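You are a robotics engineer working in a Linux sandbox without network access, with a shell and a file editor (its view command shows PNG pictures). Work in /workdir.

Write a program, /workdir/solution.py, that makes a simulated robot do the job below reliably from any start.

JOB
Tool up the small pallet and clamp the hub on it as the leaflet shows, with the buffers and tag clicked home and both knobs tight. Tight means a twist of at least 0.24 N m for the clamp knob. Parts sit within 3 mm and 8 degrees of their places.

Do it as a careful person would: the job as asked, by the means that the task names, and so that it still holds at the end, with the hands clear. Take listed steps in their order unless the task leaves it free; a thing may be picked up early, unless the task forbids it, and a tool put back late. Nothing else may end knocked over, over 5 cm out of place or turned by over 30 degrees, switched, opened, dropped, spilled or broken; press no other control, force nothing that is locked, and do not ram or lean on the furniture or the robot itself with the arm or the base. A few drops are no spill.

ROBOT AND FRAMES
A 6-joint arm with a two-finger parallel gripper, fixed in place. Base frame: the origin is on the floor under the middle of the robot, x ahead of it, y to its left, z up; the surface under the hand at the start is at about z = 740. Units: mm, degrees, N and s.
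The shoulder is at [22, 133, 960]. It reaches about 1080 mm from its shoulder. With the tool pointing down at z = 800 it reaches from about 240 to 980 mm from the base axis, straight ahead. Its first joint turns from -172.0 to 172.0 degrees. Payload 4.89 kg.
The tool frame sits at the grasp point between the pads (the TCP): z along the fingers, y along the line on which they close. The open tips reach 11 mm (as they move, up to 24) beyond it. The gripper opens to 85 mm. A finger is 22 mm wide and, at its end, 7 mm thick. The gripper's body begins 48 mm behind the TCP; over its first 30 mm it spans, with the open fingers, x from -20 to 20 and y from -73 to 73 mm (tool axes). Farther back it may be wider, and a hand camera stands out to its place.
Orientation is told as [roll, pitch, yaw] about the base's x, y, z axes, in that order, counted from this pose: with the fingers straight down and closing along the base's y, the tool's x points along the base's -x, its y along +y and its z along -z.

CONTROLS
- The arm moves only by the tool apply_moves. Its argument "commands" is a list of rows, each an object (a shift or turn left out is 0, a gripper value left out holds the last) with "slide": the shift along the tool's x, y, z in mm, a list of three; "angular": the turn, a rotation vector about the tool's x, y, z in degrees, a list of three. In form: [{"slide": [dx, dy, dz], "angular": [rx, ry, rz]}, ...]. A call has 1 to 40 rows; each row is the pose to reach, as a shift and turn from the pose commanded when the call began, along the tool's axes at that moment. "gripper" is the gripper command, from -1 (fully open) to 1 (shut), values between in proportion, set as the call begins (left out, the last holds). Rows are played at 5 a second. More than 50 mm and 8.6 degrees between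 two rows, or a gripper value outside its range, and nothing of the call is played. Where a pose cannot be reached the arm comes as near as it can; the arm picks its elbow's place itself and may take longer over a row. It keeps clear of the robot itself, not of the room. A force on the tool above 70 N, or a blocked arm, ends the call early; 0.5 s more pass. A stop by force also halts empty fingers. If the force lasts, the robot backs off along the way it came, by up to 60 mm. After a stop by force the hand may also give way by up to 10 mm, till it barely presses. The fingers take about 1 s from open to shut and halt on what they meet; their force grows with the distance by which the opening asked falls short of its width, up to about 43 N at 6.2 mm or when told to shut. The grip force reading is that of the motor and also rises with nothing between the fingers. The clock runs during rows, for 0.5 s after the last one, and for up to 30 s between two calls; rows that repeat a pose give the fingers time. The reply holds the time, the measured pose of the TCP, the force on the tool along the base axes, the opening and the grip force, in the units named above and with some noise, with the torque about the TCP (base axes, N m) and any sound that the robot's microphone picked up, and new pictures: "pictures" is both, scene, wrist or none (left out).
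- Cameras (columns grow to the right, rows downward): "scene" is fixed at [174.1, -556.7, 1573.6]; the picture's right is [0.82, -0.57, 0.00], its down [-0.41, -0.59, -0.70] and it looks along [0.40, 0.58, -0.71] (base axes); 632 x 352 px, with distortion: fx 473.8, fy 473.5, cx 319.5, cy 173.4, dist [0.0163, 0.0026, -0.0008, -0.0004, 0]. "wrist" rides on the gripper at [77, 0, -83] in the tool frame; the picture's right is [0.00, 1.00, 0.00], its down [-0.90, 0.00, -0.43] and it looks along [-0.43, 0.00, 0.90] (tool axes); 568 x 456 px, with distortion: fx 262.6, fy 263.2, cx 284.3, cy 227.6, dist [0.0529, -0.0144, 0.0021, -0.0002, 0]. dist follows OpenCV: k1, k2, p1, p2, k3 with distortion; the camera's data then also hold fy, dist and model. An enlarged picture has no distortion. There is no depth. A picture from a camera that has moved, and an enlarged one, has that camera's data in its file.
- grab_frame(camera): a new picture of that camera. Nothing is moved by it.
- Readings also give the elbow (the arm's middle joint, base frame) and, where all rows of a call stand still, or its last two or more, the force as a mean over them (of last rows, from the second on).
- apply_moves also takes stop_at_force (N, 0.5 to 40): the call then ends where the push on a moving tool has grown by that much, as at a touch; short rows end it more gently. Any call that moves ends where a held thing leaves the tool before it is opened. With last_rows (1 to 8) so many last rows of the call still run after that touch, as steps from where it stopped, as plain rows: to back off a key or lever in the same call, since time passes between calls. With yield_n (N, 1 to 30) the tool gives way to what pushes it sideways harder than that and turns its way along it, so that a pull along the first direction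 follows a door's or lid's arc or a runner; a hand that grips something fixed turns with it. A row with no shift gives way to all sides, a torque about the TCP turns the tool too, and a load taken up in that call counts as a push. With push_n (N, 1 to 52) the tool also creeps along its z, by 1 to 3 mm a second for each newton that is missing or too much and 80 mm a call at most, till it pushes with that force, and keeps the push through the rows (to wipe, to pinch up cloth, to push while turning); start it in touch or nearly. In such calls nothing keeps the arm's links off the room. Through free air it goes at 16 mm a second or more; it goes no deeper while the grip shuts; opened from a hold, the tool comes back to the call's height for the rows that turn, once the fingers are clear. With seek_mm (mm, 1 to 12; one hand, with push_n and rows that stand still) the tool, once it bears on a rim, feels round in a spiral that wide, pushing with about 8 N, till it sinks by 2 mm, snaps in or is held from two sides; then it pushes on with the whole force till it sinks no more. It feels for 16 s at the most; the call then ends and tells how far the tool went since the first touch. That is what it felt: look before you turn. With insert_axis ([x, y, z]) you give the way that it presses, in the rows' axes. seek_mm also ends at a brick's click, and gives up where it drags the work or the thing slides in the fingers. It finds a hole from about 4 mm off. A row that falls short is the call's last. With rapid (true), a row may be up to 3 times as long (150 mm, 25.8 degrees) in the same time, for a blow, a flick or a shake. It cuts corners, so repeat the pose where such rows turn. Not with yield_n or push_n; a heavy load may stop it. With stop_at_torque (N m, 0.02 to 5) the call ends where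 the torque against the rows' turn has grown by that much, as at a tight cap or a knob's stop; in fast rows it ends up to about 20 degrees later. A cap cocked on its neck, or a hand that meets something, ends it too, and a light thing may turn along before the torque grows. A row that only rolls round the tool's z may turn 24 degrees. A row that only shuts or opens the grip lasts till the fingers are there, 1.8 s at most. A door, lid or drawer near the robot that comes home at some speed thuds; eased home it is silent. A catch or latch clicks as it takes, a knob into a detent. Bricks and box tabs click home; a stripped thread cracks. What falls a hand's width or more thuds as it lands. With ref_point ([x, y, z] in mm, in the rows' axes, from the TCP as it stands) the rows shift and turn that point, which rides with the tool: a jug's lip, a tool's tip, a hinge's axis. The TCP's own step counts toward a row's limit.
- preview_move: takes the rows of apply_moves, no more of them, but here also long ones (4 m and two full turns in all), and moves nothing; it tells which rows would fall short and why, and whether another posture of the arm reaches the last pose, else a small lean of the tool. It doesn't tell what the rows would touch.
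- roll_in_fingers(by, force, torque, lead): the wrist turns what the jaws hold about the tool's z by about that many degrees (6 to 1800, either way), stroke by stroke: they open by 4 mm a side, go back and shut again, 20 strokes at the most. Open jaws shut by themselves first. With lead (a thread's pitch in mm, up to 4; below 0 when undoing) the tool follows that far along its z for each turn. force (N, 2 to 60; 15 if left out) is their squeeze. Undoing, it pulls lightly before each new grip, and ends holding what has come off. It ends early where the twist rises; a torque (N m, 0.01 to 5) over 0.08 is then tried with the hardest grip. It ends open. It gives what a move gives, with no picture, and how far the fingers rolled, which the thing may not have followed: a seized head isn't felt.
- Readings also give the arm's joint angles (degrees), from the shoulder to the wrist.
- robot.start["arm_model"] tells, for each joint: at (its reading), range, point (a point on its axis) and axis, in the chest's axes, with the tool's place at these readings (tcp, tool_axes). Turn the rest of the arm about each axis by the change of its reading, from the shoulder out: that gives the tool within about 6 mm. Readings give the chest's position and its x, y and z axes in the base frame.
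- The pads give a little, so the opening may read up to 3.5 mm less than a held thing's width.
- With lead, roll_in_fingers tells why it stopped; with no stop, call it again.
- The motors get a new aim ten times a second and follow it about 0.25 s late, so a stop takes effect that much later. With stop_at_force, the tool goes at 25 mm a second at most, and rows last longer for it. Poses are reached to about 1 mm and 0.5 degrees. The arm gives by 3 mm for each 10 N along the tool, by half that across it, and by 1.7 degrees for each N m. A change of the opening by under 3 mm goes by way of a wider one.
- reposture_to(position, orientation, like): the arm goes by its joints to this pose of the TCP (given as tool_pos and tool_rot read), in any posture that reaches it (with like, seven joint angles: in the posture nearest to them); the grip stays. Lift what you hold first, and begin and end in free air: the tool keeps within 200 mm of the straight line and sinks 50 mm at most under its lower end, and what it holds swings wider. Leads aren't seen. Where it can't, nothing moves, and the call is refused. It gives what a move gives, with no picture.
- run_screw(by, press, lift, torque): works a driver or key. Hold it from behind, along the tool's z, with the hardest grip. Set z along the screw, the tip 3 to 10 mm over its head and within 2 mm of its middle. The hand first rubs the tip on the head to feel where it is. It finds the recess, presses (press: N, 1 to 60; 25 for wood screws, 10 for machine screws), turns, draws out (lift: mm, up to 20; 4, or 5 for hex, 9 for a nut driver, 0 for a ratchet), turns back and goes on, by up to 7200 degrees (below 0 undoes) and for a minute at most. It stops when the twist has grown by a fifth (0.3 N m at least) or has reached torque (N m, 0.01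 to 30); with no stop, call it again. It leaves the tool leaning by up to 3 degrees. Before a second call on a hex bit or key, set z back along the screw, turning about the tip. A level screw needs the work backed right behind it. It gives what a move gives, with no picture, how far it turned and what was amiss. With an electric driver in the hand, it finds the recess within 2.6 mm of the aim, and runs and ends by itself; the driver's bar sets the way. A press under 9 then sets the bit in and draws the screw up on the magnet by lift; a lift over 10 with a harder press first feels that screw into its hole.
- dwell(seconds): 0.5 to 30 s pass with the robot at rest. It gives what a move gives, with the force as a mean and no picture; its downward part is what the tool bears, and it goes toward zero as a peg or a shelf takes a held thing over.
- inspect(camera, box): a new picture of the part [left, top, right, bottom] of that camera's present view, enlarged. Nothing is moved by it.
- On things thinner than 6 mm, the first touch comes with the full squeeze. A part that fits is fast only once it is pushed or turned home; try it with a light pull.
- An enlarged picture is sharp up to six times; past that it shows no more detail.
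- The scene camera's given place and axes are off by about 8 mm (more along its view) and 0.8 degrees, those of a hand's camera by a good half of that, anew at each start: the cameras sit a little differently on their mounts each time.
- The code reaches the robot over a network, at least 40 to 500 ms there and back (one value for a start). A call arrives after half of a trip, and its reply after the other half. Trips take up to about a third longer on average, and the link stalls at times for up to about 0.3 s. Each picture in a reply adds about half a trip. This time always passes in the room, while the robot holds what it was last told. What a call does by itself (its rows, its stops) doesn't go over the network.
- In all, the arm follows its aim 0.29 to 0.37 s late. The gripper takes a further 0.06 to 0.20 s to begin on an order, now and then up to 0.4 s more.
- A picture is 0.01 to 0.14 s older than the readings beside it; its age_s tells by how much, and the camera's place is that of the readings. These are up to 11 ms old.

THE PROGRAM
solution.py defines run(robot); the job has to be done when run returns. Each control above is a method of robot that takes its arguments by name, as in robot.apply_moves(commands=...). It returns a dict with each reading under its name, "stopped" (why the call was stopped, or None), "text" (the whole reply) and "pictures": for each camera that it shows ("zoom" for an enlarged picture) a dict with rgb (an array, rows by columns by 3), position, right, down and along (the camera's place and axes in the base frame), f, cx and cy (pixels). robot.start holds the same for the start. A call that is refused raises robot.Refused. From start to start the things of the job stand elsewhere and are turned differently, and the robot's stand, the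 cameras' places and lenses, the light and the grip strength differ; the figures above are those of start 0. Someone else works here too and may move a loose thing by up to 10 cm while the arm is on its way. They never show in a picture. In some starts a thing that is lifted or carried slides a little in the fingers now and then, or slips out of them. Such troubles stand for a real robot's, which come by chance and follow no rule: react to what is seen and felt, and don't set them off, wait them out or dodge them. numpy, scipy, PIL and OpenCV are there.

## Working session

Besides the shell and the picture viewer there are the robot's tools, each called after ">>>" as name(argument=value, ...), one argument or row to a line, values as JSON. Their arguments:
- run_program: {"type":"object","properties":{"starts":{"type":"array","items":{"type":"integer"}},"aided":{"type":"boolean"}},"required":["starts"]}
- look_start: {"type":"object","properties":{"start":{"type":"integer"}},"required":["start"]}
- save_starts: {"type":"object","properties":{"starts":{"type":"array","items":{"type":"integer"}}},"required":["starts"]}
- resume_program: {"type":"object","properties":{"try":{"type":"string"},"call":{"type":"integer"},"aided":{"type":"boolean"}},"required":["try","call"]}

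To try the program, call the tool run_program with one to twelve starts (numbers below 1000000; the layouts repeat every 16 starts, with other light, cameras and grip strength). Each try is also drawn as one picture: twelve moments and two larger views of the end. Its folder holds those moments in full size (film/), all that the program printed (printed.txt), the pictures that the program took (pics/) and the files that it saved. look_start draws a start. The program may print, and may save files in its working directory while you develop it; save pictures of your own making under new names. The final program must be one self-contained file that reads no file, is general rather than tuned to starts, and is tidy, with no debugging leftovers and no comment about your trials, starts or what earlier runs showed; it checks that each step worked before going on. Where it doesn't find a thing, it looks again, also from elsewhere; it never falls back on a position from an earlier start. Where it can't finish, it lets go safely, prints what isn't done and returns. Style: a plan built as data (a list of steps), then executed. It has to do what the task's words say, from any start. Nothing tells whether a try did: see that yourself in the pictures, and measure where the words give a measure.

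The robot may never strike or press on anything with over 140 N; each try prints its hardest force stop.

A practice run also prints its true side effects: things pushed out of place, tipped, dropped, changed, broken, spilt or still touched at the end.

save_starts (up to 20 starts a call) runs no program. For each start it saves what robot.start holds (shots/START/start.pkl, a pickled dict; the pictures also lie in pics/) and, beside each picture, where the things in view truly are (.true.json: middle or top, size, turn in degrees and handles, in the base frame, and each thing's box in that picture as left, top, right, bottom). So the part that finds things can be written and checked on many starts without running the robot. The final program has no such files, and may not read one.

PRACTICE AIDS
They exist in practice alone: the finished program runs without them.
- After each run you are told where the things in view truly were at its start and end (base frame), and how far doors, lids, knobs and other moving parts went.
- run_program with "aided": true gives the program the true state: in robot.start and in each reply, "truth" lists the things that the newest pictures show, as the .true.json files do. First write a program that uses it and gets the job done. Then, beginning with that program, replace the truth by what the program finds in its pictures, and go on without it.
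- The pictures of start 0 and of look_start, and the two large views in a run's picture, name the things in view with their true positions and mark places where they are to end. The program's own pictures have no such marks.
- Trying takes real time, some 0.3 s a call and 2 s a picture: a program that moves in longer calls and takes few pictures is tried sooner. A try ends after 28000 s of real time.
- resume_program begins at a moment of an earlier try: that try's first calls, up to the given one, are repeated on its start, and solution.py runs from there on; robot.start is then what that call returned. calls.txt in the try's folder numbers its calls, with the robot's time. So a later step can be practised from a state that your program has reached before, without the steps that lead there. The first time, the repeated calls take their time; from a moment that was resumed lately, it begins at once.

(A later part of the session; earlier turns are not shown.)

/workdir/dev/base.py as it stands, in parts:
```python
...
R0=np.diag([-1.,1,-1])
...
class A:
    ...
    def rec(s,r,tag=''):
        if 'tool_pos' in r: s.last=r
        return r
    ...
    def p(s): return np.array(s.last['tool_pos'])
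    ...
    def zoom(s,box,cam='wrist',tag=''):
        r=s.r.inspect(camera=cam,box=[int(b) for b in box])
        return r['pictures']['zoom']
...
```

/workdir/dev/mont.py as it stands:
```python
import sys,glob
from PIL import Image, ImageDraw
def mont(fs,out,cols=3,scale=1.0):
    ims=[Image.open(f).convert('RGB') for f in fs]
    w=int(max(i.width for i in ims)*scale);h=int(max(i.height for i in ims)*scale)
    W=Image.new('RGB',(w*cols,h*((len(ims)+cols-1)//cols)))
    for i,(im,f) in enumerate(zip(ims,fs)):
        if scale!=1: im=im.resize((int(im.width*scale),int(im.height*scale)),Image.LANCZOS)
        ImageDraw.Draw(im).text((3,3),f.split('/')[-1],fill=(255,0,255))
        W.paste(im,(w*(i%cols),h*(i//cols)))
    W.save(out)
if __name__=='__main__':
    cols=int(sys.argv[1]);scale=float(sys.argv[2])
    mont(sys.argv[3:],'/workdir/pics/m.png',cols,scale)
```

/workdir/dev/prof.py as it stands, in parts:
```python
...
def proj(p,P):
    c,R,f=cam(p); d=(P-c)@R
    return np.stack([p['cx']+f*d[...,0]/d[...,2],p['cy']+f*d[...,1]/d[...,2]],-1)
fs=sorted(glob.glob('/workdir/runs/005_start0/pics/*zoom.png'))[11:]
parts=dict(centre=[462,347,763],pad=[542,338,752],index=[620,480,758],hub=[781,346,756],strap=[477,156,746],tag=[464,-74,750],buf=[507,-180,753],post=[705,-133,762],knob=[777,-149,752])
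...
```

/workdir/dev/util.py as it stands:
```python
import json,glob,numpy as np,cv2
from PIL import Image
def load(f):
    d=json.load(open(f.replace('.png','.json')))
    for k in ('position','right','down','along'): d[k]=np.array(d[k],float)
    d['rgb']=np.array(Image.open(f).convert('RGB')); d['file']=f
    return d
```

View /workdir/pics/m.png

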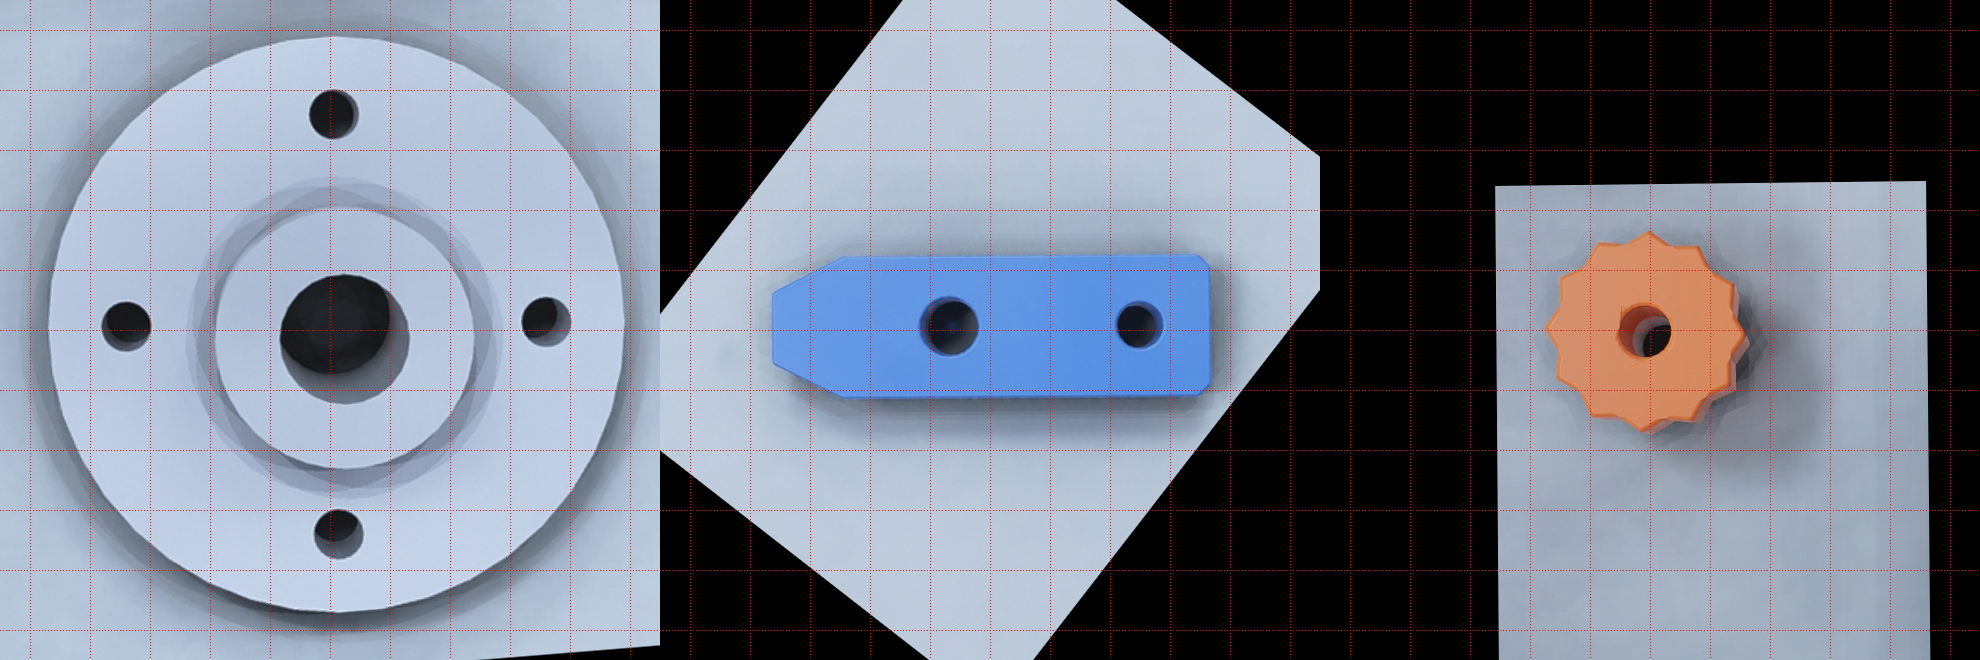

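```bash
cd /workdir; cat dev/base.py > solution.py; cat >> solution.py <<'E'
def run(robot):
    a=A(robot)
    cmd=a.p.copy()
    STD={'stopped','text','clock','tool_pos','tool_rot','wrist_force','moment','opening','grasp_force','joint angles','elbow','chest position','chest axes','pictures',"joints allow a turn about the tool's z of",'truth'}
    def show(tag,r):
        a.rec(r); print(tag,r['clock'],r['tool_pos'],r['tool_rot'],r['wrist_force'],r['moment'],r['opening'],r['grasp_force'],r['stopped'],{k:v for k,v in r.items() if k not in STD})
        return r
    def to(p,step=30,**kw):
        nonlocal cmd
        d=np.array(p,float)-cmd; L=np.linalg.norm(d)
        n=max(1,int(np.ceil(L/step)))
        fr=[k/n*max(0,1-3/L) for k in range(1,n+1)]+[max(0,1-.7/L),1]
        r=show(f'to {np.round(p,1)} {kw}',robot.apply_moves(commands=[dict(slide=list(R0.T@d*f)) for f in fr],**kw))
        cmd=np.array(p,float) if not r['stopped'] else a.p.copy()
    def grip(w): show(f'grip {w}',robot.apply_moves(commands=[{}],gripper=1-w/42.5))
    def still(n,**kw):
        nonlocal cmd
        r=show(f'still {kw}',robot.apply_moves(commands=[{}]*n,**kw)); cmd=a.p.copy(); cmd[2]-=.3*r['wrist_force'][2]
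    for w in (0,20,34,50):
        grip(w); to([520,30,780]); to([520,30,750],2,stop_at_force=4); show('dw',robot.dwell(seconds=.5)); to([520,30,785],5)
    for b in ([230,130,350,250],[180,60,400,260]): a.zoom(b,'scene')
    o=np.array([-.7,-.8,0])
    for src,dst,w,zt,off in (([542,-95],[592,-56],22,14,0),([507,-180],[728,-56],22,14,2.5),([464,-74],[594,106],26,11,0),([651,212],[696,50],16,12,0)):
        grip(w+14)
        to(o+[*src,870]); to(o+[*src,765+zt],10); grip(0); a.zoom([224,230,344,326]); to(o+[*src,870]); a.zoom([224,230,344,326])
        dst=[dst[0]+off,dst[1]]
        to(o+[*dst,870]); to(o+[*dst,765+zt+16+5]); a.zoom([224,210,344,306])
        to(o+[*dst,765+zt+4],1,stop_at_force=4)
        still(3,push_n=25,seek_mm=4)
        still(5,push_n=40)
        grip(w+10); to(cmd+[0,0,10],2); to(o+[*dst,870]);a.zoom([224,170,344,266])
    src=[777,-149];dst=[660,114]
    grip(48); to(o+[*src,870]); to(o+[*src,765+12],10); grip(0); a.zoom([214,220,354,336]); to(o+[*src,870]); to(o+[*dst,870]); to(o+[*dst,777+65+4]); a.zoom([214,200,354,316])
    to(o+[*dst,777+65-20],1,stop_at_force=4)
    still(3,push_n=8,seek_mm=3)
    for i in range(3):
        r=show('roll',robot.roll_in_fingers(by=360,force=25,torque=.3,lead=2)); print(r['text'])
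        a.zoom([214,200,354,316])
E
```

```text
(no output)
```

>>> run_program(
  starts=[0],
)

```text
start 0: the program ran to its end; ended at 296 s after 107 calls; force stops 0; side effects: none; picture: runs/007_start0/film.png
truly, at the start (base frame, mm): small pallet middle [660.0, 50.0, 773.0], turned -90.0 degrees; rest pad middle [542.0, 338.0, 752.0], turned -16.0 degrees; rest pad middle [726.0, 433.0, 752.0], turned -16.0 degrees; rest pad middle [651.0, 212.0, 752.0], turned 65.0 degrees; centre pin middle [462.0, 347.0, 763.0], turned 121.0 degrees; index pin middle [620.0, 480.0, 758.0], turned 41.0 degrees; heel post middle [740.0, -329.0, 762.0], turned 27.0 degrees; strap clamp middle [477.0, 156.0, 746.0], turned -38.0 degrees; heel post middle [705.0, -133.0, 762.0], turned 60.0 degrees; strap clamp middle [635.0, -116.0, 746.0], turned 7.0 degrees; flanged hub middle [781.0, 346.0, 756.0], turned -86.0 degrees; corner buffer middle [542.0, -95.0, 753.0], turned 65.0 degrees; corner buffer middle [815.0, -317.0, 753.0], turned -98.0 degrees; corner buffer middle [507.0, -180.0, 753.0], turned -40.0 degrees; corner buffer middle [814.0, -248.0, 753.0], turned -20.0 degrees; data tag middle [464.0, -74.0, 750.0], turned -127.0 degrees
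truly, at the end (base frame, mm): small pallet middle [659.0, 47.0, 773.0], turned -92.0 degrees; rest pad middle [542.0, 338.0, 752.0], turned -16.0 degrees; rest pad middle [700.0, 42.0, 768.0], turned 63.0 degrees; centre pin middle [462.0, 347.0, 763.0], turned 121.0 degrees; heel post middle [740.0, -329.0, 762.0], turned 27.0 degrees; strap clamp middle [477.0, 156.0, 746.0], turned -38.0 degrees; heel post middle [705.0, -133.0, 762.0], turned 60.0 degrees; strap clamp middle [635.0, -116.0, 746.0], turned 7.0 degrees; corner buffer middle [587.0, -56.0, 760.0], turned 62.0 degrees; corner buffer middle [815.0, -317.0, 753.0], turned -98.0 degrees; corner buffer middle [723.0, -61.0, 760.0], turned -40.0 degrees; corner buffer middle [814.0, -248.0, 753.0], turned -20.0 degrees; data tag middle [595.0, 105.0, 760.0], turned -127.0 degrees; clamp knob middle [627.0, 125.0, 770.0], turned -85.0 degrees; pin board middle [650.0, 340.0, 749.0], turned -90.0 degrees; pallet leaflet middle [922.0, 31.0, 873.0], turned -92.0 degrees
seek_mm': 3} 217.1 [661.3, 109.0, 822.4] [0.1, 0.1, -0.5] [0.7, 0.0, 0.7] [-0.02, -0.01, -0.02] 33.7 43.1 stopped in row 3: it sank and bears again, or is held from two sides; the commanded pose is now the measured one {'mean force': [-0.46, -0.43, 6.43], 'the tool went since the first touch': [2.2, -3.4, -12.1], 'stopped in row 3': 'it sank and bears again, or is held from two sides; the commanded pose is now the measured one'}
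roll 239.5 [659.6, 110.1, 819.5] [0.5, -0.1, 29.3] [0.3, 0.8, 0.2] [0.04, 0.05, -0.01] 7.6 43.1 the grip shut on nothing {'mean force': [-0.23, 0.61, 0.03], 'fingers rolled': 150.0, 'strokes': 2}
clock: 239.5
tool_pos: [659.6, 110.1, 819.5]
tool_rot: [0.5, -0.1, 29.3]
wrist_force: [0.3, 0.8, 0.2]
mean force: [-0.23, 0.61, 0.03]
moment: [0.04, 0.05, -0.01]
opening: 7.6
grasp_force: 43.1
joint angles: [-2.5, 29.5, 0.0, 103.7, 133.0, 89.5, -31.8]
elbow: [268.3, -1.7, 1329.9]
chest position: [-0.0, -0.0, 959.8]
chest axes: [[1.0, 0.0, 0.0], [0.0, 1.0, 0.0], [0.0, 0.0, 1.0]]
fingers rolled: 150.0
strokes: 2
stopped: the grip shut on nothing
roll 268.9 [661.1, 110.8, 819.3] [-0.1, 0.4, -112.5] [0.6, -1.1, -0.3] [-0.02, 0.0, -0.01] 14.0 0.1 it turns too hard, or the strokes slip, at about 0.16 N m {'mean force': [-0.11, -0.16, -0.03], 'fingers rolled': 281.0, 'strokes': 4}
clock: 268.9
tool_pos: [661.1, 110.8, 819.3]
tool_rot: [-0.1, 0.4, -112.5]
wrist_force: [0.6, -1.1, -0.3]
mean force: [-0.11, -0.16, -0.03]
moment: [-0.02, 0.0, -0.01]
opening: 14.0
grasp_force: 0.1
joint angles: [-2.4, 29.6, 0.0, 103.6, 133.2, 89.6, 110.2]
elbow: [269.3, -2.4, 1327.4]
chest position: [-0.0, -0.0, 959.8]
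chest axes: [[1.0, 0.0, 0.0], [0.0, 1.0, 0.0], [0.0, 0.0, 1.0]]
fingers rolled: 281.0
strokes: 4
stopped: it turns too hard, or the strokes slip, at about 0.16 N m
roll 296.1 [661.2, 110.4, 819.1] [0.0, 0.4, -67.1] [0.2, 0.5, 0.6] [0.01, 0.0, 0.02] 14.0 0.2 it turns too hard, or the strokes slip, at about 0.20 N m {'mean force': [0.04, 0.0, 0.04], 'fingers rolled': 119.0, 'strokes': 3}
clock: 296.1
tool_pos: [661.2, 110.4, 819.1]
tool_rot: [0.0, 0.4, -67.1]
wrist_force: [0.2, 0.5, 0.6]
mean force: [0.04, 0.0, 0.04]
moment: [0.01, 0.0, 0.02]
opening: 14.0
grasp_force: 0.2
joint angles: [-2.4, 29.7, 0.0, 103.4, 133.0, 89.6, 64.7]
elbow: [268.5, -1.5, 1327.1]
chest position: [-0.0, -0.0, 959.8]
chest axes: [[1.0, 0.0, 0.0], [0.0, 1.0, 0.0], [0.0, 0.0, 1.0]]
fingers rolled: 119.0
strokes: 3
stopped: it turns too hard, or the strokes slip, at about 0.20 N m
```

```bash
cd /workdir; cat runs/007_start0/printed.txt | grep -v '870. \]' | cut -c1-420;  python3 dev/mont.py 5 0.62 runs/007_start0/pics/*zoom.png
```

```text
grip 0 1.9 [380.7, 231.5, 1007.8] [0.0, 0.0, 0.0] [0.4, -0.1, 0.5] [0.0, -0.03, 0.0] 0.0 31.0 None {'mean force': [0.05, 0.05, -0.12]}
to [520  30 780] {} 5.4 [519.9, 29.0, 780.1] [0.0, 0.0, 0.0] [-0.3, -0.2, -0.4] [-0.01, 0.01, 0.01] 0.0 31.3 None {}
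to [520  30 750] {'stop_at_force': 4} 8.3 [520.5, 30.1, 763.9] [0.0, 0.0, 0.0] [-0.7, -0.1, 0.2] [0.01, 0.02, 0.02] 0.0 31.0 stopped in row 12: the force on the tool changed by as much as was asked; the commanded pose now lies on the row's line, as far along as the tool got {'stopped in row 12': "the force on the tool changed by as much as was asked; the commanded pose now lies on the row's line, as far along as the 
dw 9.4 [520.5, 30.1, 763.9] [0.0, 0.0, 0.0] [0.4, -0.1, -0.3] [-0.03, -0.01, -0.01] 0.0 30.8 None {'mean force': [0.15, 0.19, -0.01]}
to [520  30 785] {} 11.4 [519.6, 30.4, 785.6] [0.0, 0.0, 0.0] [0.0, -0.1, -0.1] [-0.02, 0.01, 0.0] 0.0 31.0 None {}
grip 20 12.7 [519.6, 30.4, 785.6] [0.0, 0.0, 0.0] [0.3, 0.3, 0.1] [0.0, -0.01, -0.02] 20.2 0.1 None {'mean force': [-0.11, 0.26, -0.03]}
to [520  30 780] {} 14.0 [519.2, 29.1, 780.4] [0.0, 0.0, 0.0] [-0.1, 0.4, 0.8] [0.01, 0.01, 0.02] 20.2 0.1 None {}
to [520  30 750] {'stop_at_force': 4} 16.9 [520.1, 30.0, 764.1] [0.0, 0.0, 0.0] [-0.3, 0.4, 1.0] [-0.02, 0.03, -0.01] 20.2 0.0 stopped in row 11: the force on the tool changed by as much as was asked; the commanded pose now lies on the row's line, as far along as the tool got {'stopped in row 11': "the force on the tool changed by as much as was asked; the commanded pose now lies on the row's line, as far along as th
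dw 18.0 [520.2, 30.0, 764.1] [0.0, 0.0, 0.0] [0.5, 0.5, -0.4] [0.03, 0.01, 0.01] 20.2 0.0 None {'mean force': [-0.19, 0.05, 0.46]}
to [520  30 785] {} 20.1 [519.0, 29.9, 785.2] [0.0, 0.0, 0.0] [-0.3, 0.2, -0.3] [-0.02, 0.0, 0.0] 20.2 0.1 None {}
grip 34 21.4 [519.1, 29.9, 785.3] [0.0, 0.0, 0.0] [0.1, -0.1, 0.6] [0.01, -0.02, 0.0] 34.1 0.1 None {'mean force': [-0.26, 0.0, -0.02]}
to [520  30 780] {} 22.7 [518.9, 30.2, 780.1] [0.0, 0.0, 0.0] [0.8, 0.1, -0.3] [0.01, 0.02, 0.02] 34.1 0.0 None {}
to [520  30 750] {'stop_at_force': 4} 25.6 [519.1, 30.1, 763.2] [0.0, 0.0, 0.0] [0.0, 0.4, 0.1] [-0.03, -0.01, -0.02] 34.1 0.0 stopped in row 12: the force on the tool changed by as much as was asked; the commanded pose now lies on the row's line, as far along as the tool got {'stopped in row 12': "the force on the tool changed by as much as was asked; the commanded pose now lies on the row's line, as far along as th
dw 26.6 [520.4, 30.3, 763.1] [0.0, 0.0, 0.0] [0.7, -0.3, -0.5] [0.01, 0.01, 0.02] 34.1 0.1 None {'mean force': [-0.19, 0.06, -0.02]}
to [520  30 785] {} 28.7 [520.2, 29.4, 785.3] [0.0, 0.0, 0.0] [0.3, -0.4, 1.0] [-0.01, -0.01, -0.01] 34.1 0.0 None {}
grip 50 30.0 [520.2, 29.4, 785.3] [0.0, 0.0, 0.0] [0.1, -0.2, -0.3] [0.01, -0.02, -0.01] 50.4 0.1 None {'mean force': [-0.1, 0.01, -0.04]}
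to [520  30 780] {} 31.3 [520.1, 29.4, 780.1] [0.0, 0.0, 0.0] [-0.3, -1.4, 0.6] [0.01, 0.03, 0.0] 50.4 0.1 None {}
to [520  30 750] {'stop_at_force': 4} 34.5 [520.2, 29.5, 760.9] [0.0, 0.0, 0.0] [-0.5, 0.4, 1.8] [-0.04, 0.02, -0.04] 50.4 0.1 stopped in row 13: the force on the tool changed by as much as was asked; the commanded pose now lies on the row's line, as far along as the tool got {'stopped in row 13': "the force on the tool changed by as much as was asked; the commanded pose now lies on the row's line, as far along as th
dw 35.5 [520.2, 29.6, 760.9] [0.0, 0.0, 0.0] [0.1, 0.2, -0.5] [-0.04, -0.03, 0.02] 50.4 0.1 None {'mean force': [0.2, 0.06, 0.18]}
to [520  30 785] {} 37.6 [520.1, 30.7, 785.0] [0.0, 0.0, 0.0] [1.5, 0.2, -0.2] [0.02, 0.03, 0.0] 50.4 0.1 None {}
grip 36 39.2 [520.1, 30.7, 784.9] [0.0, 0.0, 0.0] [-0.5, 0.1, -0.8] [-0.02, 0.02, 0.03] 36.0 0.0 None {'mean force': [0.15, 0.21, -0.1]}
to [541.3 -95.8 779. ] {} 44.6 [540.8, -95.1, 779.0] [0.0, 0.0, 0.0] [-0.6, 0.0, -0.1] [-0.02, 0.04, -0.01] 36.0 0.1 None {}
grip 0 46.1 [541.6, -95.5, 779.2] [0.0, 0.0, 0.0] [0.4, 0.3, 0.1] [-0.01, -0.01, 0.0] 21.7 43.0 None {'mean force': [0.01, -0.13, -0.09]}
to [591.3 -56.8 800. ] {} 51.6 [590.5, -56.9, 800.0] [0.0, -0.1, 0.0] [-0.2, -0.5, -1.4] [-0.04, -0.01, -0.02] 21.7 42.8 None {}
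to [591.3 -56.8 783. ] {'stop_at_force': 4} 56.3 [591.7, -55.9, 785.4] [0.1, 0.0, 0.0] [0.0, 1.1, -1.5] [0.06, -0.04, 0.01] 21.7 42.8 stopped in row 19: the force on the tool changed by as much as was asked; the commanded pose now lies on the row's line, as far along as the tool got {'heard': 'snap', 'stopped in row 19': "the force on the tool changed by as much as was asked; the commanded pose now lies on the row's 
still {'push_n': 25, 'seek_mm': 4} 63.5 [588.8, -57.0, 785.2] [-0.1, -0.3, -0.1] [0.3, 0.6, 1.2] [0.06, -0.03, 0.0] 21.7 43.6 stopped in row 3: it sank and bears again, or is held from two sides; the commanded pose is now the measured one {'mean force': [0.51, 0.5, 8.19], 'the tool went since the first touch': [-2.8, -1.1, -0.1], 'stopped in row 3': 'it sank and bears again, or is held from two sides; the commanded p
still {'push_n': 40} 65.2 [589.7, -57.1, 780.2] [-0.2, -0.5, 0.0] [-7.1, 3.1, 31.1] [0.15, 0.16, 0.0] 21.7 42.4 None {'mean force': [-5.32, 2.22, 25.25]}
grip 32 67.4 [589.7, -57.1, 780.2] [-0.2, -0.4, -0.1] [-0.9, 0.1, 0.0] [-0.02, 0.02, 0.02] 32.5 0.0 None {'mean force': [-0.12, 0.09, 0.06]}
to [589.7 -57.1 780.9] {} 69.5 [589.3, -57.7, 779.4] [-0.1, -0.3, -0.1] [1.7, -0.9, 2.7] [0.07, 0.02, -0.02] 32.0 0.1 None {}
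grip 36 72.4 [590.2, -56.6, 868.1] [-0.1, -0.2, -0.1] [0.4, 0.3, 0.0] [0.01, -0.01, 0.01] 36.2 0.1 None {'mean force': [-0.13, -0.03, -0.02]}
to [ 506.3 -180.8  779. ] {} 77.8 [505.6, -180.6, 776.8] [-0.1, -0.2, -0.1] [0.6, -0.1, -0.2] [-0.02, 0.01, 0.02] 36.2 0.0 None {}
grip 0 79.2 [505.5, -180.6, 777.0] [-0.1, -0.2, -0.1] [-0.5, -0.4, 1.2] [-0.01, 0.02, 0.03] 22.0 42.8 None {'mean force': [0.12, 0.04, 0.18]}
to [729.8 -56.8 800. ] {} 86.0 [729.0, -56.5, 797.5] [-0.1, -0.2, -0.1] [-0.7, 0.4, -0.7] [-0.02, -0.01, 0.01] 22.0 42.8 None {}
to [729.8 -56.8 783. ] {'stop_at_force': 4} 88.7 [729.3, -56.8, 793.0] [-0.1, -0.3, -0.1] [0.1, -0.5, 0.8] [0.01, 0.0, -0.03] 22.0 43.0 stopped in row 10: the force on the tool changed by as much as was asked; the commanded pose now lies on the row's line, as far along as the tool got {'stopped in row 10': "the force on the tool changed by as much as was asked; the commanded pose now lies on the row's line, as far al
still {'push_n': 25, 'seek_mm': 4} 99.9 [723.7, -58.0, 783.0] [-0.7, -0.3, -0.2] [0.8, -0.2, 1.0] [-0.01, 0.0, -0.02] 22.0 42.9 stopped in row 3: it sank and bears again, or is held from two sides; the commanded pose is now the measured one {'mean force': [-0.35, -0.07, 8.11], 'the tool went since the first touch': [-5.5, -1.3, -9.8], 'heard': 'snap', 'stopped in row 3': 'it sank and bears again, or is held from two 
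still {'push_n': 40} 101.5 [724.6, -58.0, 780.1] [-0.5, -0.6, -0.2] [-10.9, 2.8, 38.3] [0.25, 0.26, -0.02] 21.5 42.9 None {'mean force': [-7.98, 1.83, 27.28]}
grip 32 103.7 [724.6, -58.0, 780.1] [-0.5, -0.5, -0.2] [0.2, -0.2, -0.4] [-0.01, -0.02, 0.03] 32.6 0.0 None {'mean force': [-0.2, 0.14, 0.5]}
to [724.6 -58.  778.6] {} 106.8 [725.0, -57.8, 779.3] [-0.3, -0.7, 0.0] [-2.1, 2.4, 14.2] [0.44, 0.23, 0.01] 32.6 3.6 None {}
grip 40 110.1 [728.9, -56.5, 864.6] [-0.5, -0.4, 0.0] [0.9, -0.6, 0.0] [-0.02, 0.0, -0.02] 40.6 0.0 None {'mean force': [-0.14, -0.15, 0.21]}
to [463.3 -74.8 776. ] {} 116.1 [463.0, -74.8, 768.8] [-0.8, -0.4, 0.0] [-0.1, -0.8, -0.3] [0.02, -0.02, 0.02] 40.6 0.1 None {}
grip 0 117.6 [463.0, -74.8, 768.9] [-0.8, -0.4, 0.0] [-0.5, 0.9, 0.4] [-0.01, 0.0, -0.01] 25.6 42.3 None {'mean force': [0.1, -0.31, 0.06]}
to [593.3 105.2 797. ] {} 124.1 [592.5, 105.2, 788.7] [-0.8, -0.4, 0.0] [0.5, 0.2, -0.2] [0.02, 0.0, -0.02] 25.6 42.8 None {}
to [593.3 105.2 780. ] {'stop_at_force': 4} 126.7 [592.1, 105.2, 783.3] [-0.8, -0.4, 0.0] [-2.4, -0.3, 0.1] [0.03, 0.02, 0.01] 25.6 42.9 stopped in row 9: the force on the tool changed by as much as was asked; the commanded pose now lies on the row's line, as far along as the tool got {'stopped in row 9': "the force on the tool changed by as much as was asked; the commanded pose now lies on the row's line, as far alo
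still {'push_n': 25, 'seek_mm': 4} 144.0 [589.7, 110.4, 780.0] [0.2, 0.9, -0.4] [-6.5, -0.4, 9.6] [-0.08, 0.08, -0.02] 25.6 42.3 None {'mean force': [-0.5, 0.19, 8.46], 'the tool went since the first touch': [-2.8, 5.4, -3.1]}
still {'push_n': 40} 145.7 [589.7, 110.4, 779.8] [0.1, 0.5, -0.4] [-17.5, 1.4, 38.8] [-0.2, 0.06, -0.03] 25.6 42.7 None {'mean force': [-16.37, 0.75, 33.76]}
grip 36 147.6 [589.6, 110.4, 780.0] [0.1, 0.5, -0.4] [-0.3, -1.1, -0.3] [-0.01, 0.0, -0.01] 35.9 0.0 None {'mean force': [-0.53, -0.04, -0.01]}
to [589.7 110.4 778.2] {} 149.7 [590.1, 110.0, 779.1] [0.3, 0.8, -0.5] [-5.7, 1.1, 10.0] [-0.09, 0.03, -0.07] 36.4 2.7 None {}
grip 30 152.8 [596.5, 104.3, 865.1] [0.4, 0.9, -0.4] [0.0, -0.1, 0.2] [0.03, 0.02, 0.04] 30.0 0.0 None {'mean force': [-0.1, 0.01, 0.06]}
to [650.3 211.2 777. ] {} 158.0 [653.0, 209.5, 773.4] [0.4, 0.9, -0.4] [0.2, 0.7, 0.4] [-0.01, 0.0, 0.02] 30.0 0.0 None {}
grip 0 159.5 [651.9, 210.4, 773.3] [0.4, 0.9, -0.4] [-0.8, -0.3, 0.1] [0.02, -0.01, 0.0] 16.1 42.9 None {'mean force': [0.16, 0.07, 0.18]}
to [695.3  49.2 798. ] {} 165.6 [697.2, 48.6, 793.1] [0.4, 0.9, -0.4] [0.1, 0.8, 0.6] [-0.01, 0.02, 0.01] 16.1 42.9 None {}
to [695.3  49.2 781. ] {'stop_at_force': 4} 168.0 [696.7, 48.0, 789.4] [0.4, 0.9, -0.4] [-0.3, 0.4, 0.1] [-0.05, 0.02, -0.01] 16.1 42.1 stopped in row 9: the force on the tool changed by as much as was asked; the commanded pose now lies on the row's line, as far along as the tool got {'stopped in row 9': "the force on the tool changed by as much as was asked; the commanded pose now lies on the row's line, as far alon
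still {'push_n': 25, 'seek_mm': 4} 185.3 [697.1, 48.5, 789.3] [0.5, 0.7, -0.4] [-0.3, 2.2, 7.2] [0.03, -0.01, 0.0] 16.1 43.4 None {'mean force': [-0.27, -0.09, 7.66], 'the tool went since the first touch': [0.3, 0.6, -0.1]}
still {'push_n': 40} 187.0 [698.4, 48.7, 780.3] [0.3, 0.4, -0.4] [-5.7, 2.1, 33.2] [-0.01, 0.08, 0.02] 15.7 42.6 None {'mean force': [-3.94, 2.04, 24.3]}
grip 26 188.9 [698.5, 48.6, 780.3] [0.3, 0.4, -0.4] [-0.1, -0.1, 0.3] [-0.04, 0.01, 0.03] 26.1 0.0 None {'mean force': [0.25, -0.34, 0.01]}
to [698.4  48.7 780.3] {} 191.0 [698.6, 48.4, 779.8] [0.3, 0.2, -0.4] [3.7, 0.4, 7.4] [-0.18, -0.15, 0.04] 26.1 0.8 None {}
grip 48 194.2 [694.7, 48.7, 865.9] [0.5, 0.7, -0.4] [0.7, -0.3, 0.2] [-0.02, 0.02, 0.02] 47.9 0.0 None {'mean force': [-0.06, 0.11, 0.11]}
to [ 776.3 -149.8  777. ] {} 199.9 [773.2, -150.6, 769.0] [0.5, 0.7, -0.4] [0.2, -0.8, -0.5] [0.02, 0.01, 0.0] 47.9 0.1 None {}
grip 0 201.4 [773.2, -150.6, 769.2] [0.5, 0.7, -0.4] [-0.6, -0.7, -0.1] [-0.03, 0.04, -0.03] 33.7 43.1 None {'mean force': [0.42, 0.04, 0.23]}
to [659.3 113.2 846. ] {} 207.8 [658.8, 112.5, 841.5] [0.6, 0.7, -0.4] [0.7, 0.0, -0.1] [-0.04, -0.01, -0.02] 33.7 43.0 None {}
to [659.3 113.2 822. ] {'stop_at_force': 4} 210.7 [658.9, 112.5, 834.4] [0.6, 0.8, -0.4] [0.7, 0.7, -0.1] [0.01, -0.01, -0.01] 33.7 43.1 stopped in row 11: the force on the tool changed by as much as was asked; the commanded pose now lies on the row's line, as far along as the tool got {'stopped in row 11': "the force on the tool changed by as much as was asked; the commanded pose now lies on the row's line, as far a
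still {'push_n': 8, 'seek_mm': 3} 217.1 [661.3, 109.0, 822.4] [0.1, 0.1, -0.5] [0.7, 0.0, 0.7] [-0.02, -0.01, -0.02] 33.7 43.1 stopped in row 3: it sank and bears again, or is held from two sides; the commanded pose is now the measured one {'mean force': [-0.46, -0.43, 6.43], 'the tool went since the first touch': [2.2, -3.4, -12.1], 'stopped in row 3': 'it sank and bears again, or is held from two sides; the command
roll 239.5 [659.6, 110.1, 819.5] [0.5, -0.1, 29.3] [0.3, 0.8, 0.2] [0.04, 0.05, -0.01] 7.6 43.1 the grip shut on nothing {'mean force': [-0.23, 0.61, 0.03], 'fingers rolled': 150.0, 'strokes': 2}
clock: 239.5
tool_pos: [659.6, 110.1, 819.5]
tool_rot: [0.5, -0.1, 29.3]
wrist_force: [0.3, 0.8, 0.2]
mean force: [-0.23, 0.61, 0.03]
moment: [0.04, 0.05, -0.01]
opening: 7.6
grasp_force: 43.1
joint angles: [-2.5, 29.5, 0.0, 103.7, 133.0, 89.5, -31.8]
elbow: [268.3, -1.7, 1329.9]
chest position: [-0.0, -0.0, 959.8]
chest axes: [[1.0, 0.0, 0.0], [0.0, 1.0, 0.0], [0.0, 0.0, 1.0]]
fingers rolled: 150.0
strokes: 2
stopped: the grip shut on nothing
roll 268.9 [661.1, 110.8, 819.3] [-0.1, 0.4, -112.5] [0.6, -1.1, -0.3] [-0.02, 0.0, -0.01] 14.0 0.1 it turns too hard, or the strokes slip, at about 0.16 N m {'mean force': [-0.11, -0.16, -0.03], 'fingers rolled': 281.0, 'strokes': 4}
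clock: 268.9
tool_pos: [661.1, 110.8, 819.3]
tool_rot: [-0.1, 0.4, -112.5]
wrist_force: [0.6, -1.1, -0.3]
mean force: [-0.11, -0.16, -0.03]
moment: [-0.02, 0.0, -0.01]
opening: 14.0
grasp_force: 0.1
joint angles: [-2.4, 29.6, 0.0, 103.6, 133.2, 89.6, 110.2]
elbow: [269.3, -2.4, 1327.4]
chest position: [-0.0, -0.0, 959.8]
chest axes: [[1.0, 0.0, 0.0], [0.0, 1.0, 0.0], [0.0, 0.0, 1.0]]
fingers rolled: 281.0
strokes: 4
stopped: it turns too hard, or the strokes slip, at about 0.16 N m
roll 296.1 [661.2, 110.4, 819.1] [0.0, 0.4, -67.1] [0.2, 0.5, 0.6] [0.01, 0.0, 0.02] 14.0 0.2 it turns too hard, or the strokes slip, at about 0.20 N m {'mean force': [0.04, 0.0, 0.04], 'fingers rolled': 119.0, 'strokes': 3}
clock: 296.1
tool_pos: [661.2, 110.4, 819.1]
tool_rot: [0.0, 0.4, -67.1]
wrist_force: [0.2, 0.5, 0.6]
mean force: [0.04, 0.0, 0.04]
moment: [0.01, 0.0, 0.02]
opening: 14.0
grasp_force: 0.2
joint angles: [-2.4, 29.7, 0.0, 103.4, 133.0, 89.6, 64.7]
elbow: [268.5, -1.5, 1327.1]
chest position: [-0.0, -0.0, 959.8]
chest axes: [[1.0, 0.0, 0.0], [0.0, 1.0, 0.0], [0.0, 0.0, 1.0]]
fingers rolled: 119.0
strokes: 3
stopped: it turns too hard, or the strokes slip, at about 0.20 N m
```

View /workdir/pics/m.png

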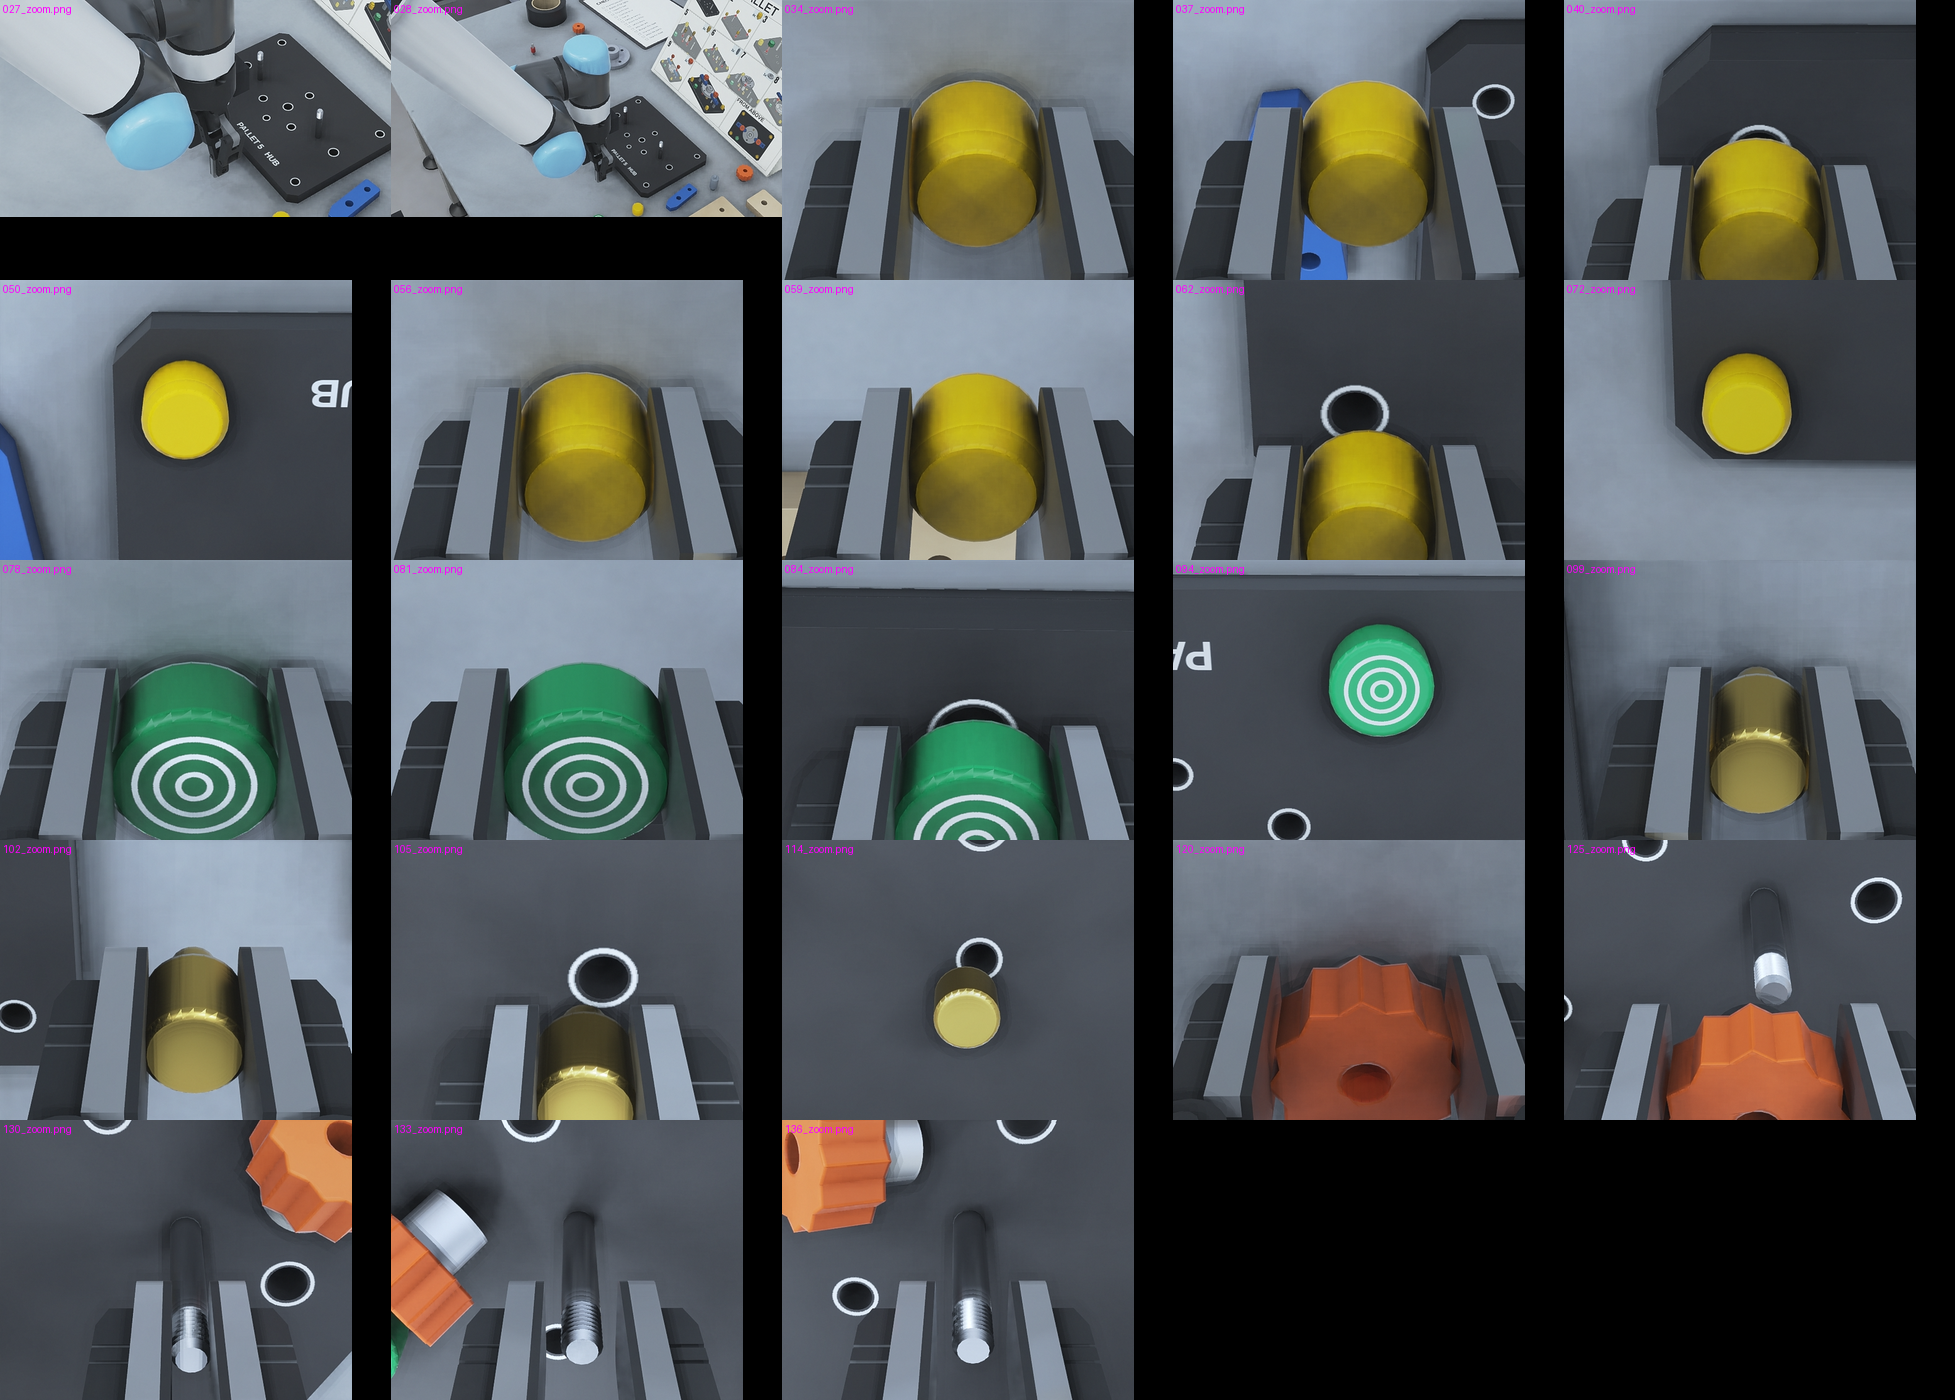

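```bash
cd /workdir; cat >> dev/prof.py <<'E'
from scipy.ndimage import map_coordinates,gaussian_filter,maximum_filter
out=[]
for k,(n,P) in enumerate(parts.items()):
    if n=='strap': continue
    top=load(fs[2*k]); p=load(fs[2*k+1])
    def score(p,C,r,th,sig=.8):
        if 'g' not in p:
            I=p['rgb'].astype(float); p['g']=[gaussian_filter(I,(sig,sig,0),order=o) for o in((0,1,0),(1,0,0))]
        U=np.c_[np.cos(th),np.sin(th),0*th];T=np.c_[-np.sin(th),np.cos(th),0*th]
        Q=C[:,None]+r[:,None,None]*U; uv=proj(p,Q); t=proj(p,Q+.01*T)-uv; t/=np.linalg.norm(t,axis=-1,keepdims=True)
        gx,gy=[np.stack([map_coordinates(g[...,c],[uv[...,1],uv[...,0]],order=1) for c in range(3)],-1) for g in p['g']]
        a=np.linalg.norm(gx*t[...,1:]-gy*t[...,:1],axis=-1);b=np.linalg.norm(gx*t[...,:1]+gy*t[...,1:],axis=-1)
        return np.sqrt(np.clip(a-3*b,0,None)).mean(1)
    r0,z0=dict(centre=(6,46),pad=(8,24),index=(6,24),hub=(20,32),tag=(13,20),buf=(11,24),post=(8,36),knob=(4,26))[n]
    g=np.arange(-2.5,2.5,.1); o=np.stack(np.meshgrid(g,g,np.arange(-.5,.5,.1)),-1).reshape(-1,3)
    C=np.c_[o[:,:2]+P[:2],0*o[:,0]+740.4+z0]; s=score(top,C,r0+o[:,2],np.linspace(0,6.28,40)); c=C[s.argmax()]
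    rm=50 if n=='hub' else 18
    rs=np.arange(1,rm,.1);zs=np.arange(-2,48,.1); Rr,Z=np.meshgrid(rs,zs)
    C=np.c_[np.tile(c[:2],(Z.size,1)),740.4+Z.ravel()]
    print(n,c[:2]-P[:2],r0+o[s.argmax(),2])
    for nm,th in(('near',np.radians(np.linspace(105,255,30))),('far',np.radians(np.linspace(-75,75,30)))):
        s=score(p,C,Rr.ravel(),th).reshape(Z.shape)
        pk=np.argwhere((s==maximum_filter(s,13))); pk=pk[np.argsort(-s[tuple(pk.T)])][:7]
        print('  ',nm,[(round(float(rs[j]),1),round(float(zs[i]),1),round(float(s[i,j]),1)) for i,j in pk])
E
python3 dev/prof.py; python3 dev/mont.py 3 1 runs/005_start0/pics/{063,087,146,075,135}_zoom.png runs/007_start0/pics/133_zoom.png
```

```text
centre [-1.3 -0.4] 5.6
   near [(9.3, 10.2, 4.3), (4.8, 2.0, 3.7), (6.0, 45.9, 3.6), (5.0, 44.2, 2.5), (2.5, 42.5, 2.3), (3.7, 43.4, 2.3), (5.2, 6.2, 2.0)]
   far [(5.9, 45.8, 5.6), (1.0, 40.3, 1.4), (2.4, -0.9, 1.2), (12.6, 41.6, 1.2), (1.0, 41.3, 1.2), (13.7, 40.9, 1.0), (14.5, 40.4, 1.0)]
pad [-0.8  0. ] 7.9
   near [(7.1, 8.9, 3.3), (6.5, 24.2, 3.0), (7.3, 24.8, 2.9), (3.1, 20.3, 2.6), (8.0, 23.3, 2.6), (7.2, 22.8, 2.5), (4.1, 22.3, 2.1)]
   far [(7.5, 23.8, 3.3), (2.0, 17.9, 1.5), (1.0, 18.5, 1.5), (5.2, 15.5, 1.3), (1.3, 36.0, 1.3), (4.0, 15.8, 1.3), (3.9, 16.5, 1.3)]
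index [-1.2 -0.9] 5.9
   near [(5.2, 9.5, 3.7), (6.1, 10.3, 3.7), (2.7, 23.8, 2.4), (2.6, 1.5, 2.4), (5.5, 22.5, 2.2), (3.1, 0.6, 2.1), (3.0, 22.5, 2.0)]
   far [(6.4, 22.1, 1.6), (1.0, 36.1, 1.6), (1.9, 35.5, 1.5), (1.0, 3.9, 1.2), (1.1, 17.1, 1.0), (3.8, 1.4, 0.9), (1.0, 33.2, 0.9)]
hub [-1.3 -0.9] 19.9
   near [(9.9, 31.5, 7.1), (47.5, 11.6, 5.1), (19.4, 31.1, 4.6), (1.9, 25.5, 3.3), (47.5, 2.3, 2.7), (20.1, 8.5, 2.6), (47.7, 0.0, 2.4)]
   far [(10.1, 31.4, 5.9), (1.0, 37.3, 2.9), (47.7, 11.5, 2.6), (6.3, 47.9, 2.4), (8.4, 46.7, 2.3), (11.2, 45.2, 2.2), (1.0, 23.4, 2.2)]
tag [-0.9 -0.6] 12.8
   near [(8.2, 21.4, 8.5), (2.8, 21.2, 8.4), (5.0, 21.3, 8.4), (1.8, 21.3, 8.3), (9.2, 21.3, 8.3), (6.0, 21.2, 8.3), (12.8, 8.1, 5.6)]
   far [(8.2, 21.2, 8.8), (9.2, 21.3, 8.6), (5.0, 21.2, 8.6), (6.0, 21.3, 8.6), (2.8, 21.4, 8.6), (1.8, 21.3, 8.4), (12.3, 20.6, 5.6)]
buf [-1.3 -0.1] 10.9
   near [(10.7, 9.6, 4.7), (8.3, 26.7, 2.3), (3.9, 1.5, 2.2), (3.4, 0.8, 2.1), (5.3, 4.9, 2.0), (2.9, -0.7, 1.9), (4.0, 3.8, 1.8)]
   far [(9.1, 26.4, 5.4), (1.1, -0.6, 1.2), (1.0, 0.2, 1.1), (1.0, 14.6, 0.7), (1.2, 19.8, 0.7), (5.1, 17.0, 0.6), (7.5, 15.2, 0.5)]
post [-0.7 -1.1] 7.6
   near [(2.7, 36.8, 3.5), (6.9, 9.3, 2.6), (4.9, 1.1, 2.6), (7.6, 36.9, 2.4), (4.2, 6.7, 2.1), (8.0, 4.1, 1.9), (3.2, 6.5, 1.9)]
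   far [(1.1, 44.3, 3.8), (7.7, 37.1, 2.7), (1.0, 34.8, 1.6), (6.2, 45.6, 1.4), (5.4, 46.1, 1.3), (2.2, 1.0, 1.3), (1.2, 1.9, 1.3)]
knob [-0.9  0.2] 4.3
   near [(4.4, 25.9, 6.6), (8.8, -0.1, 3.1), (1.0, 46.7, 2.9), (2.9, 38.0, 2.0), (1.7, 37.1, 1.9), (1.1, 44.4, 1.9), (2.5, 45.3, 1.8)]
   far [(4.2, 25.9, 3.7), (2.4, 44.7, 2.6), (6.0, 42.5, 2.4), (11.3, 39.3, 2.4), (7.7, 41.5, 2.3), (9.9, 40.1, 2.3), (8.1, 47.2, 2.3)]
```

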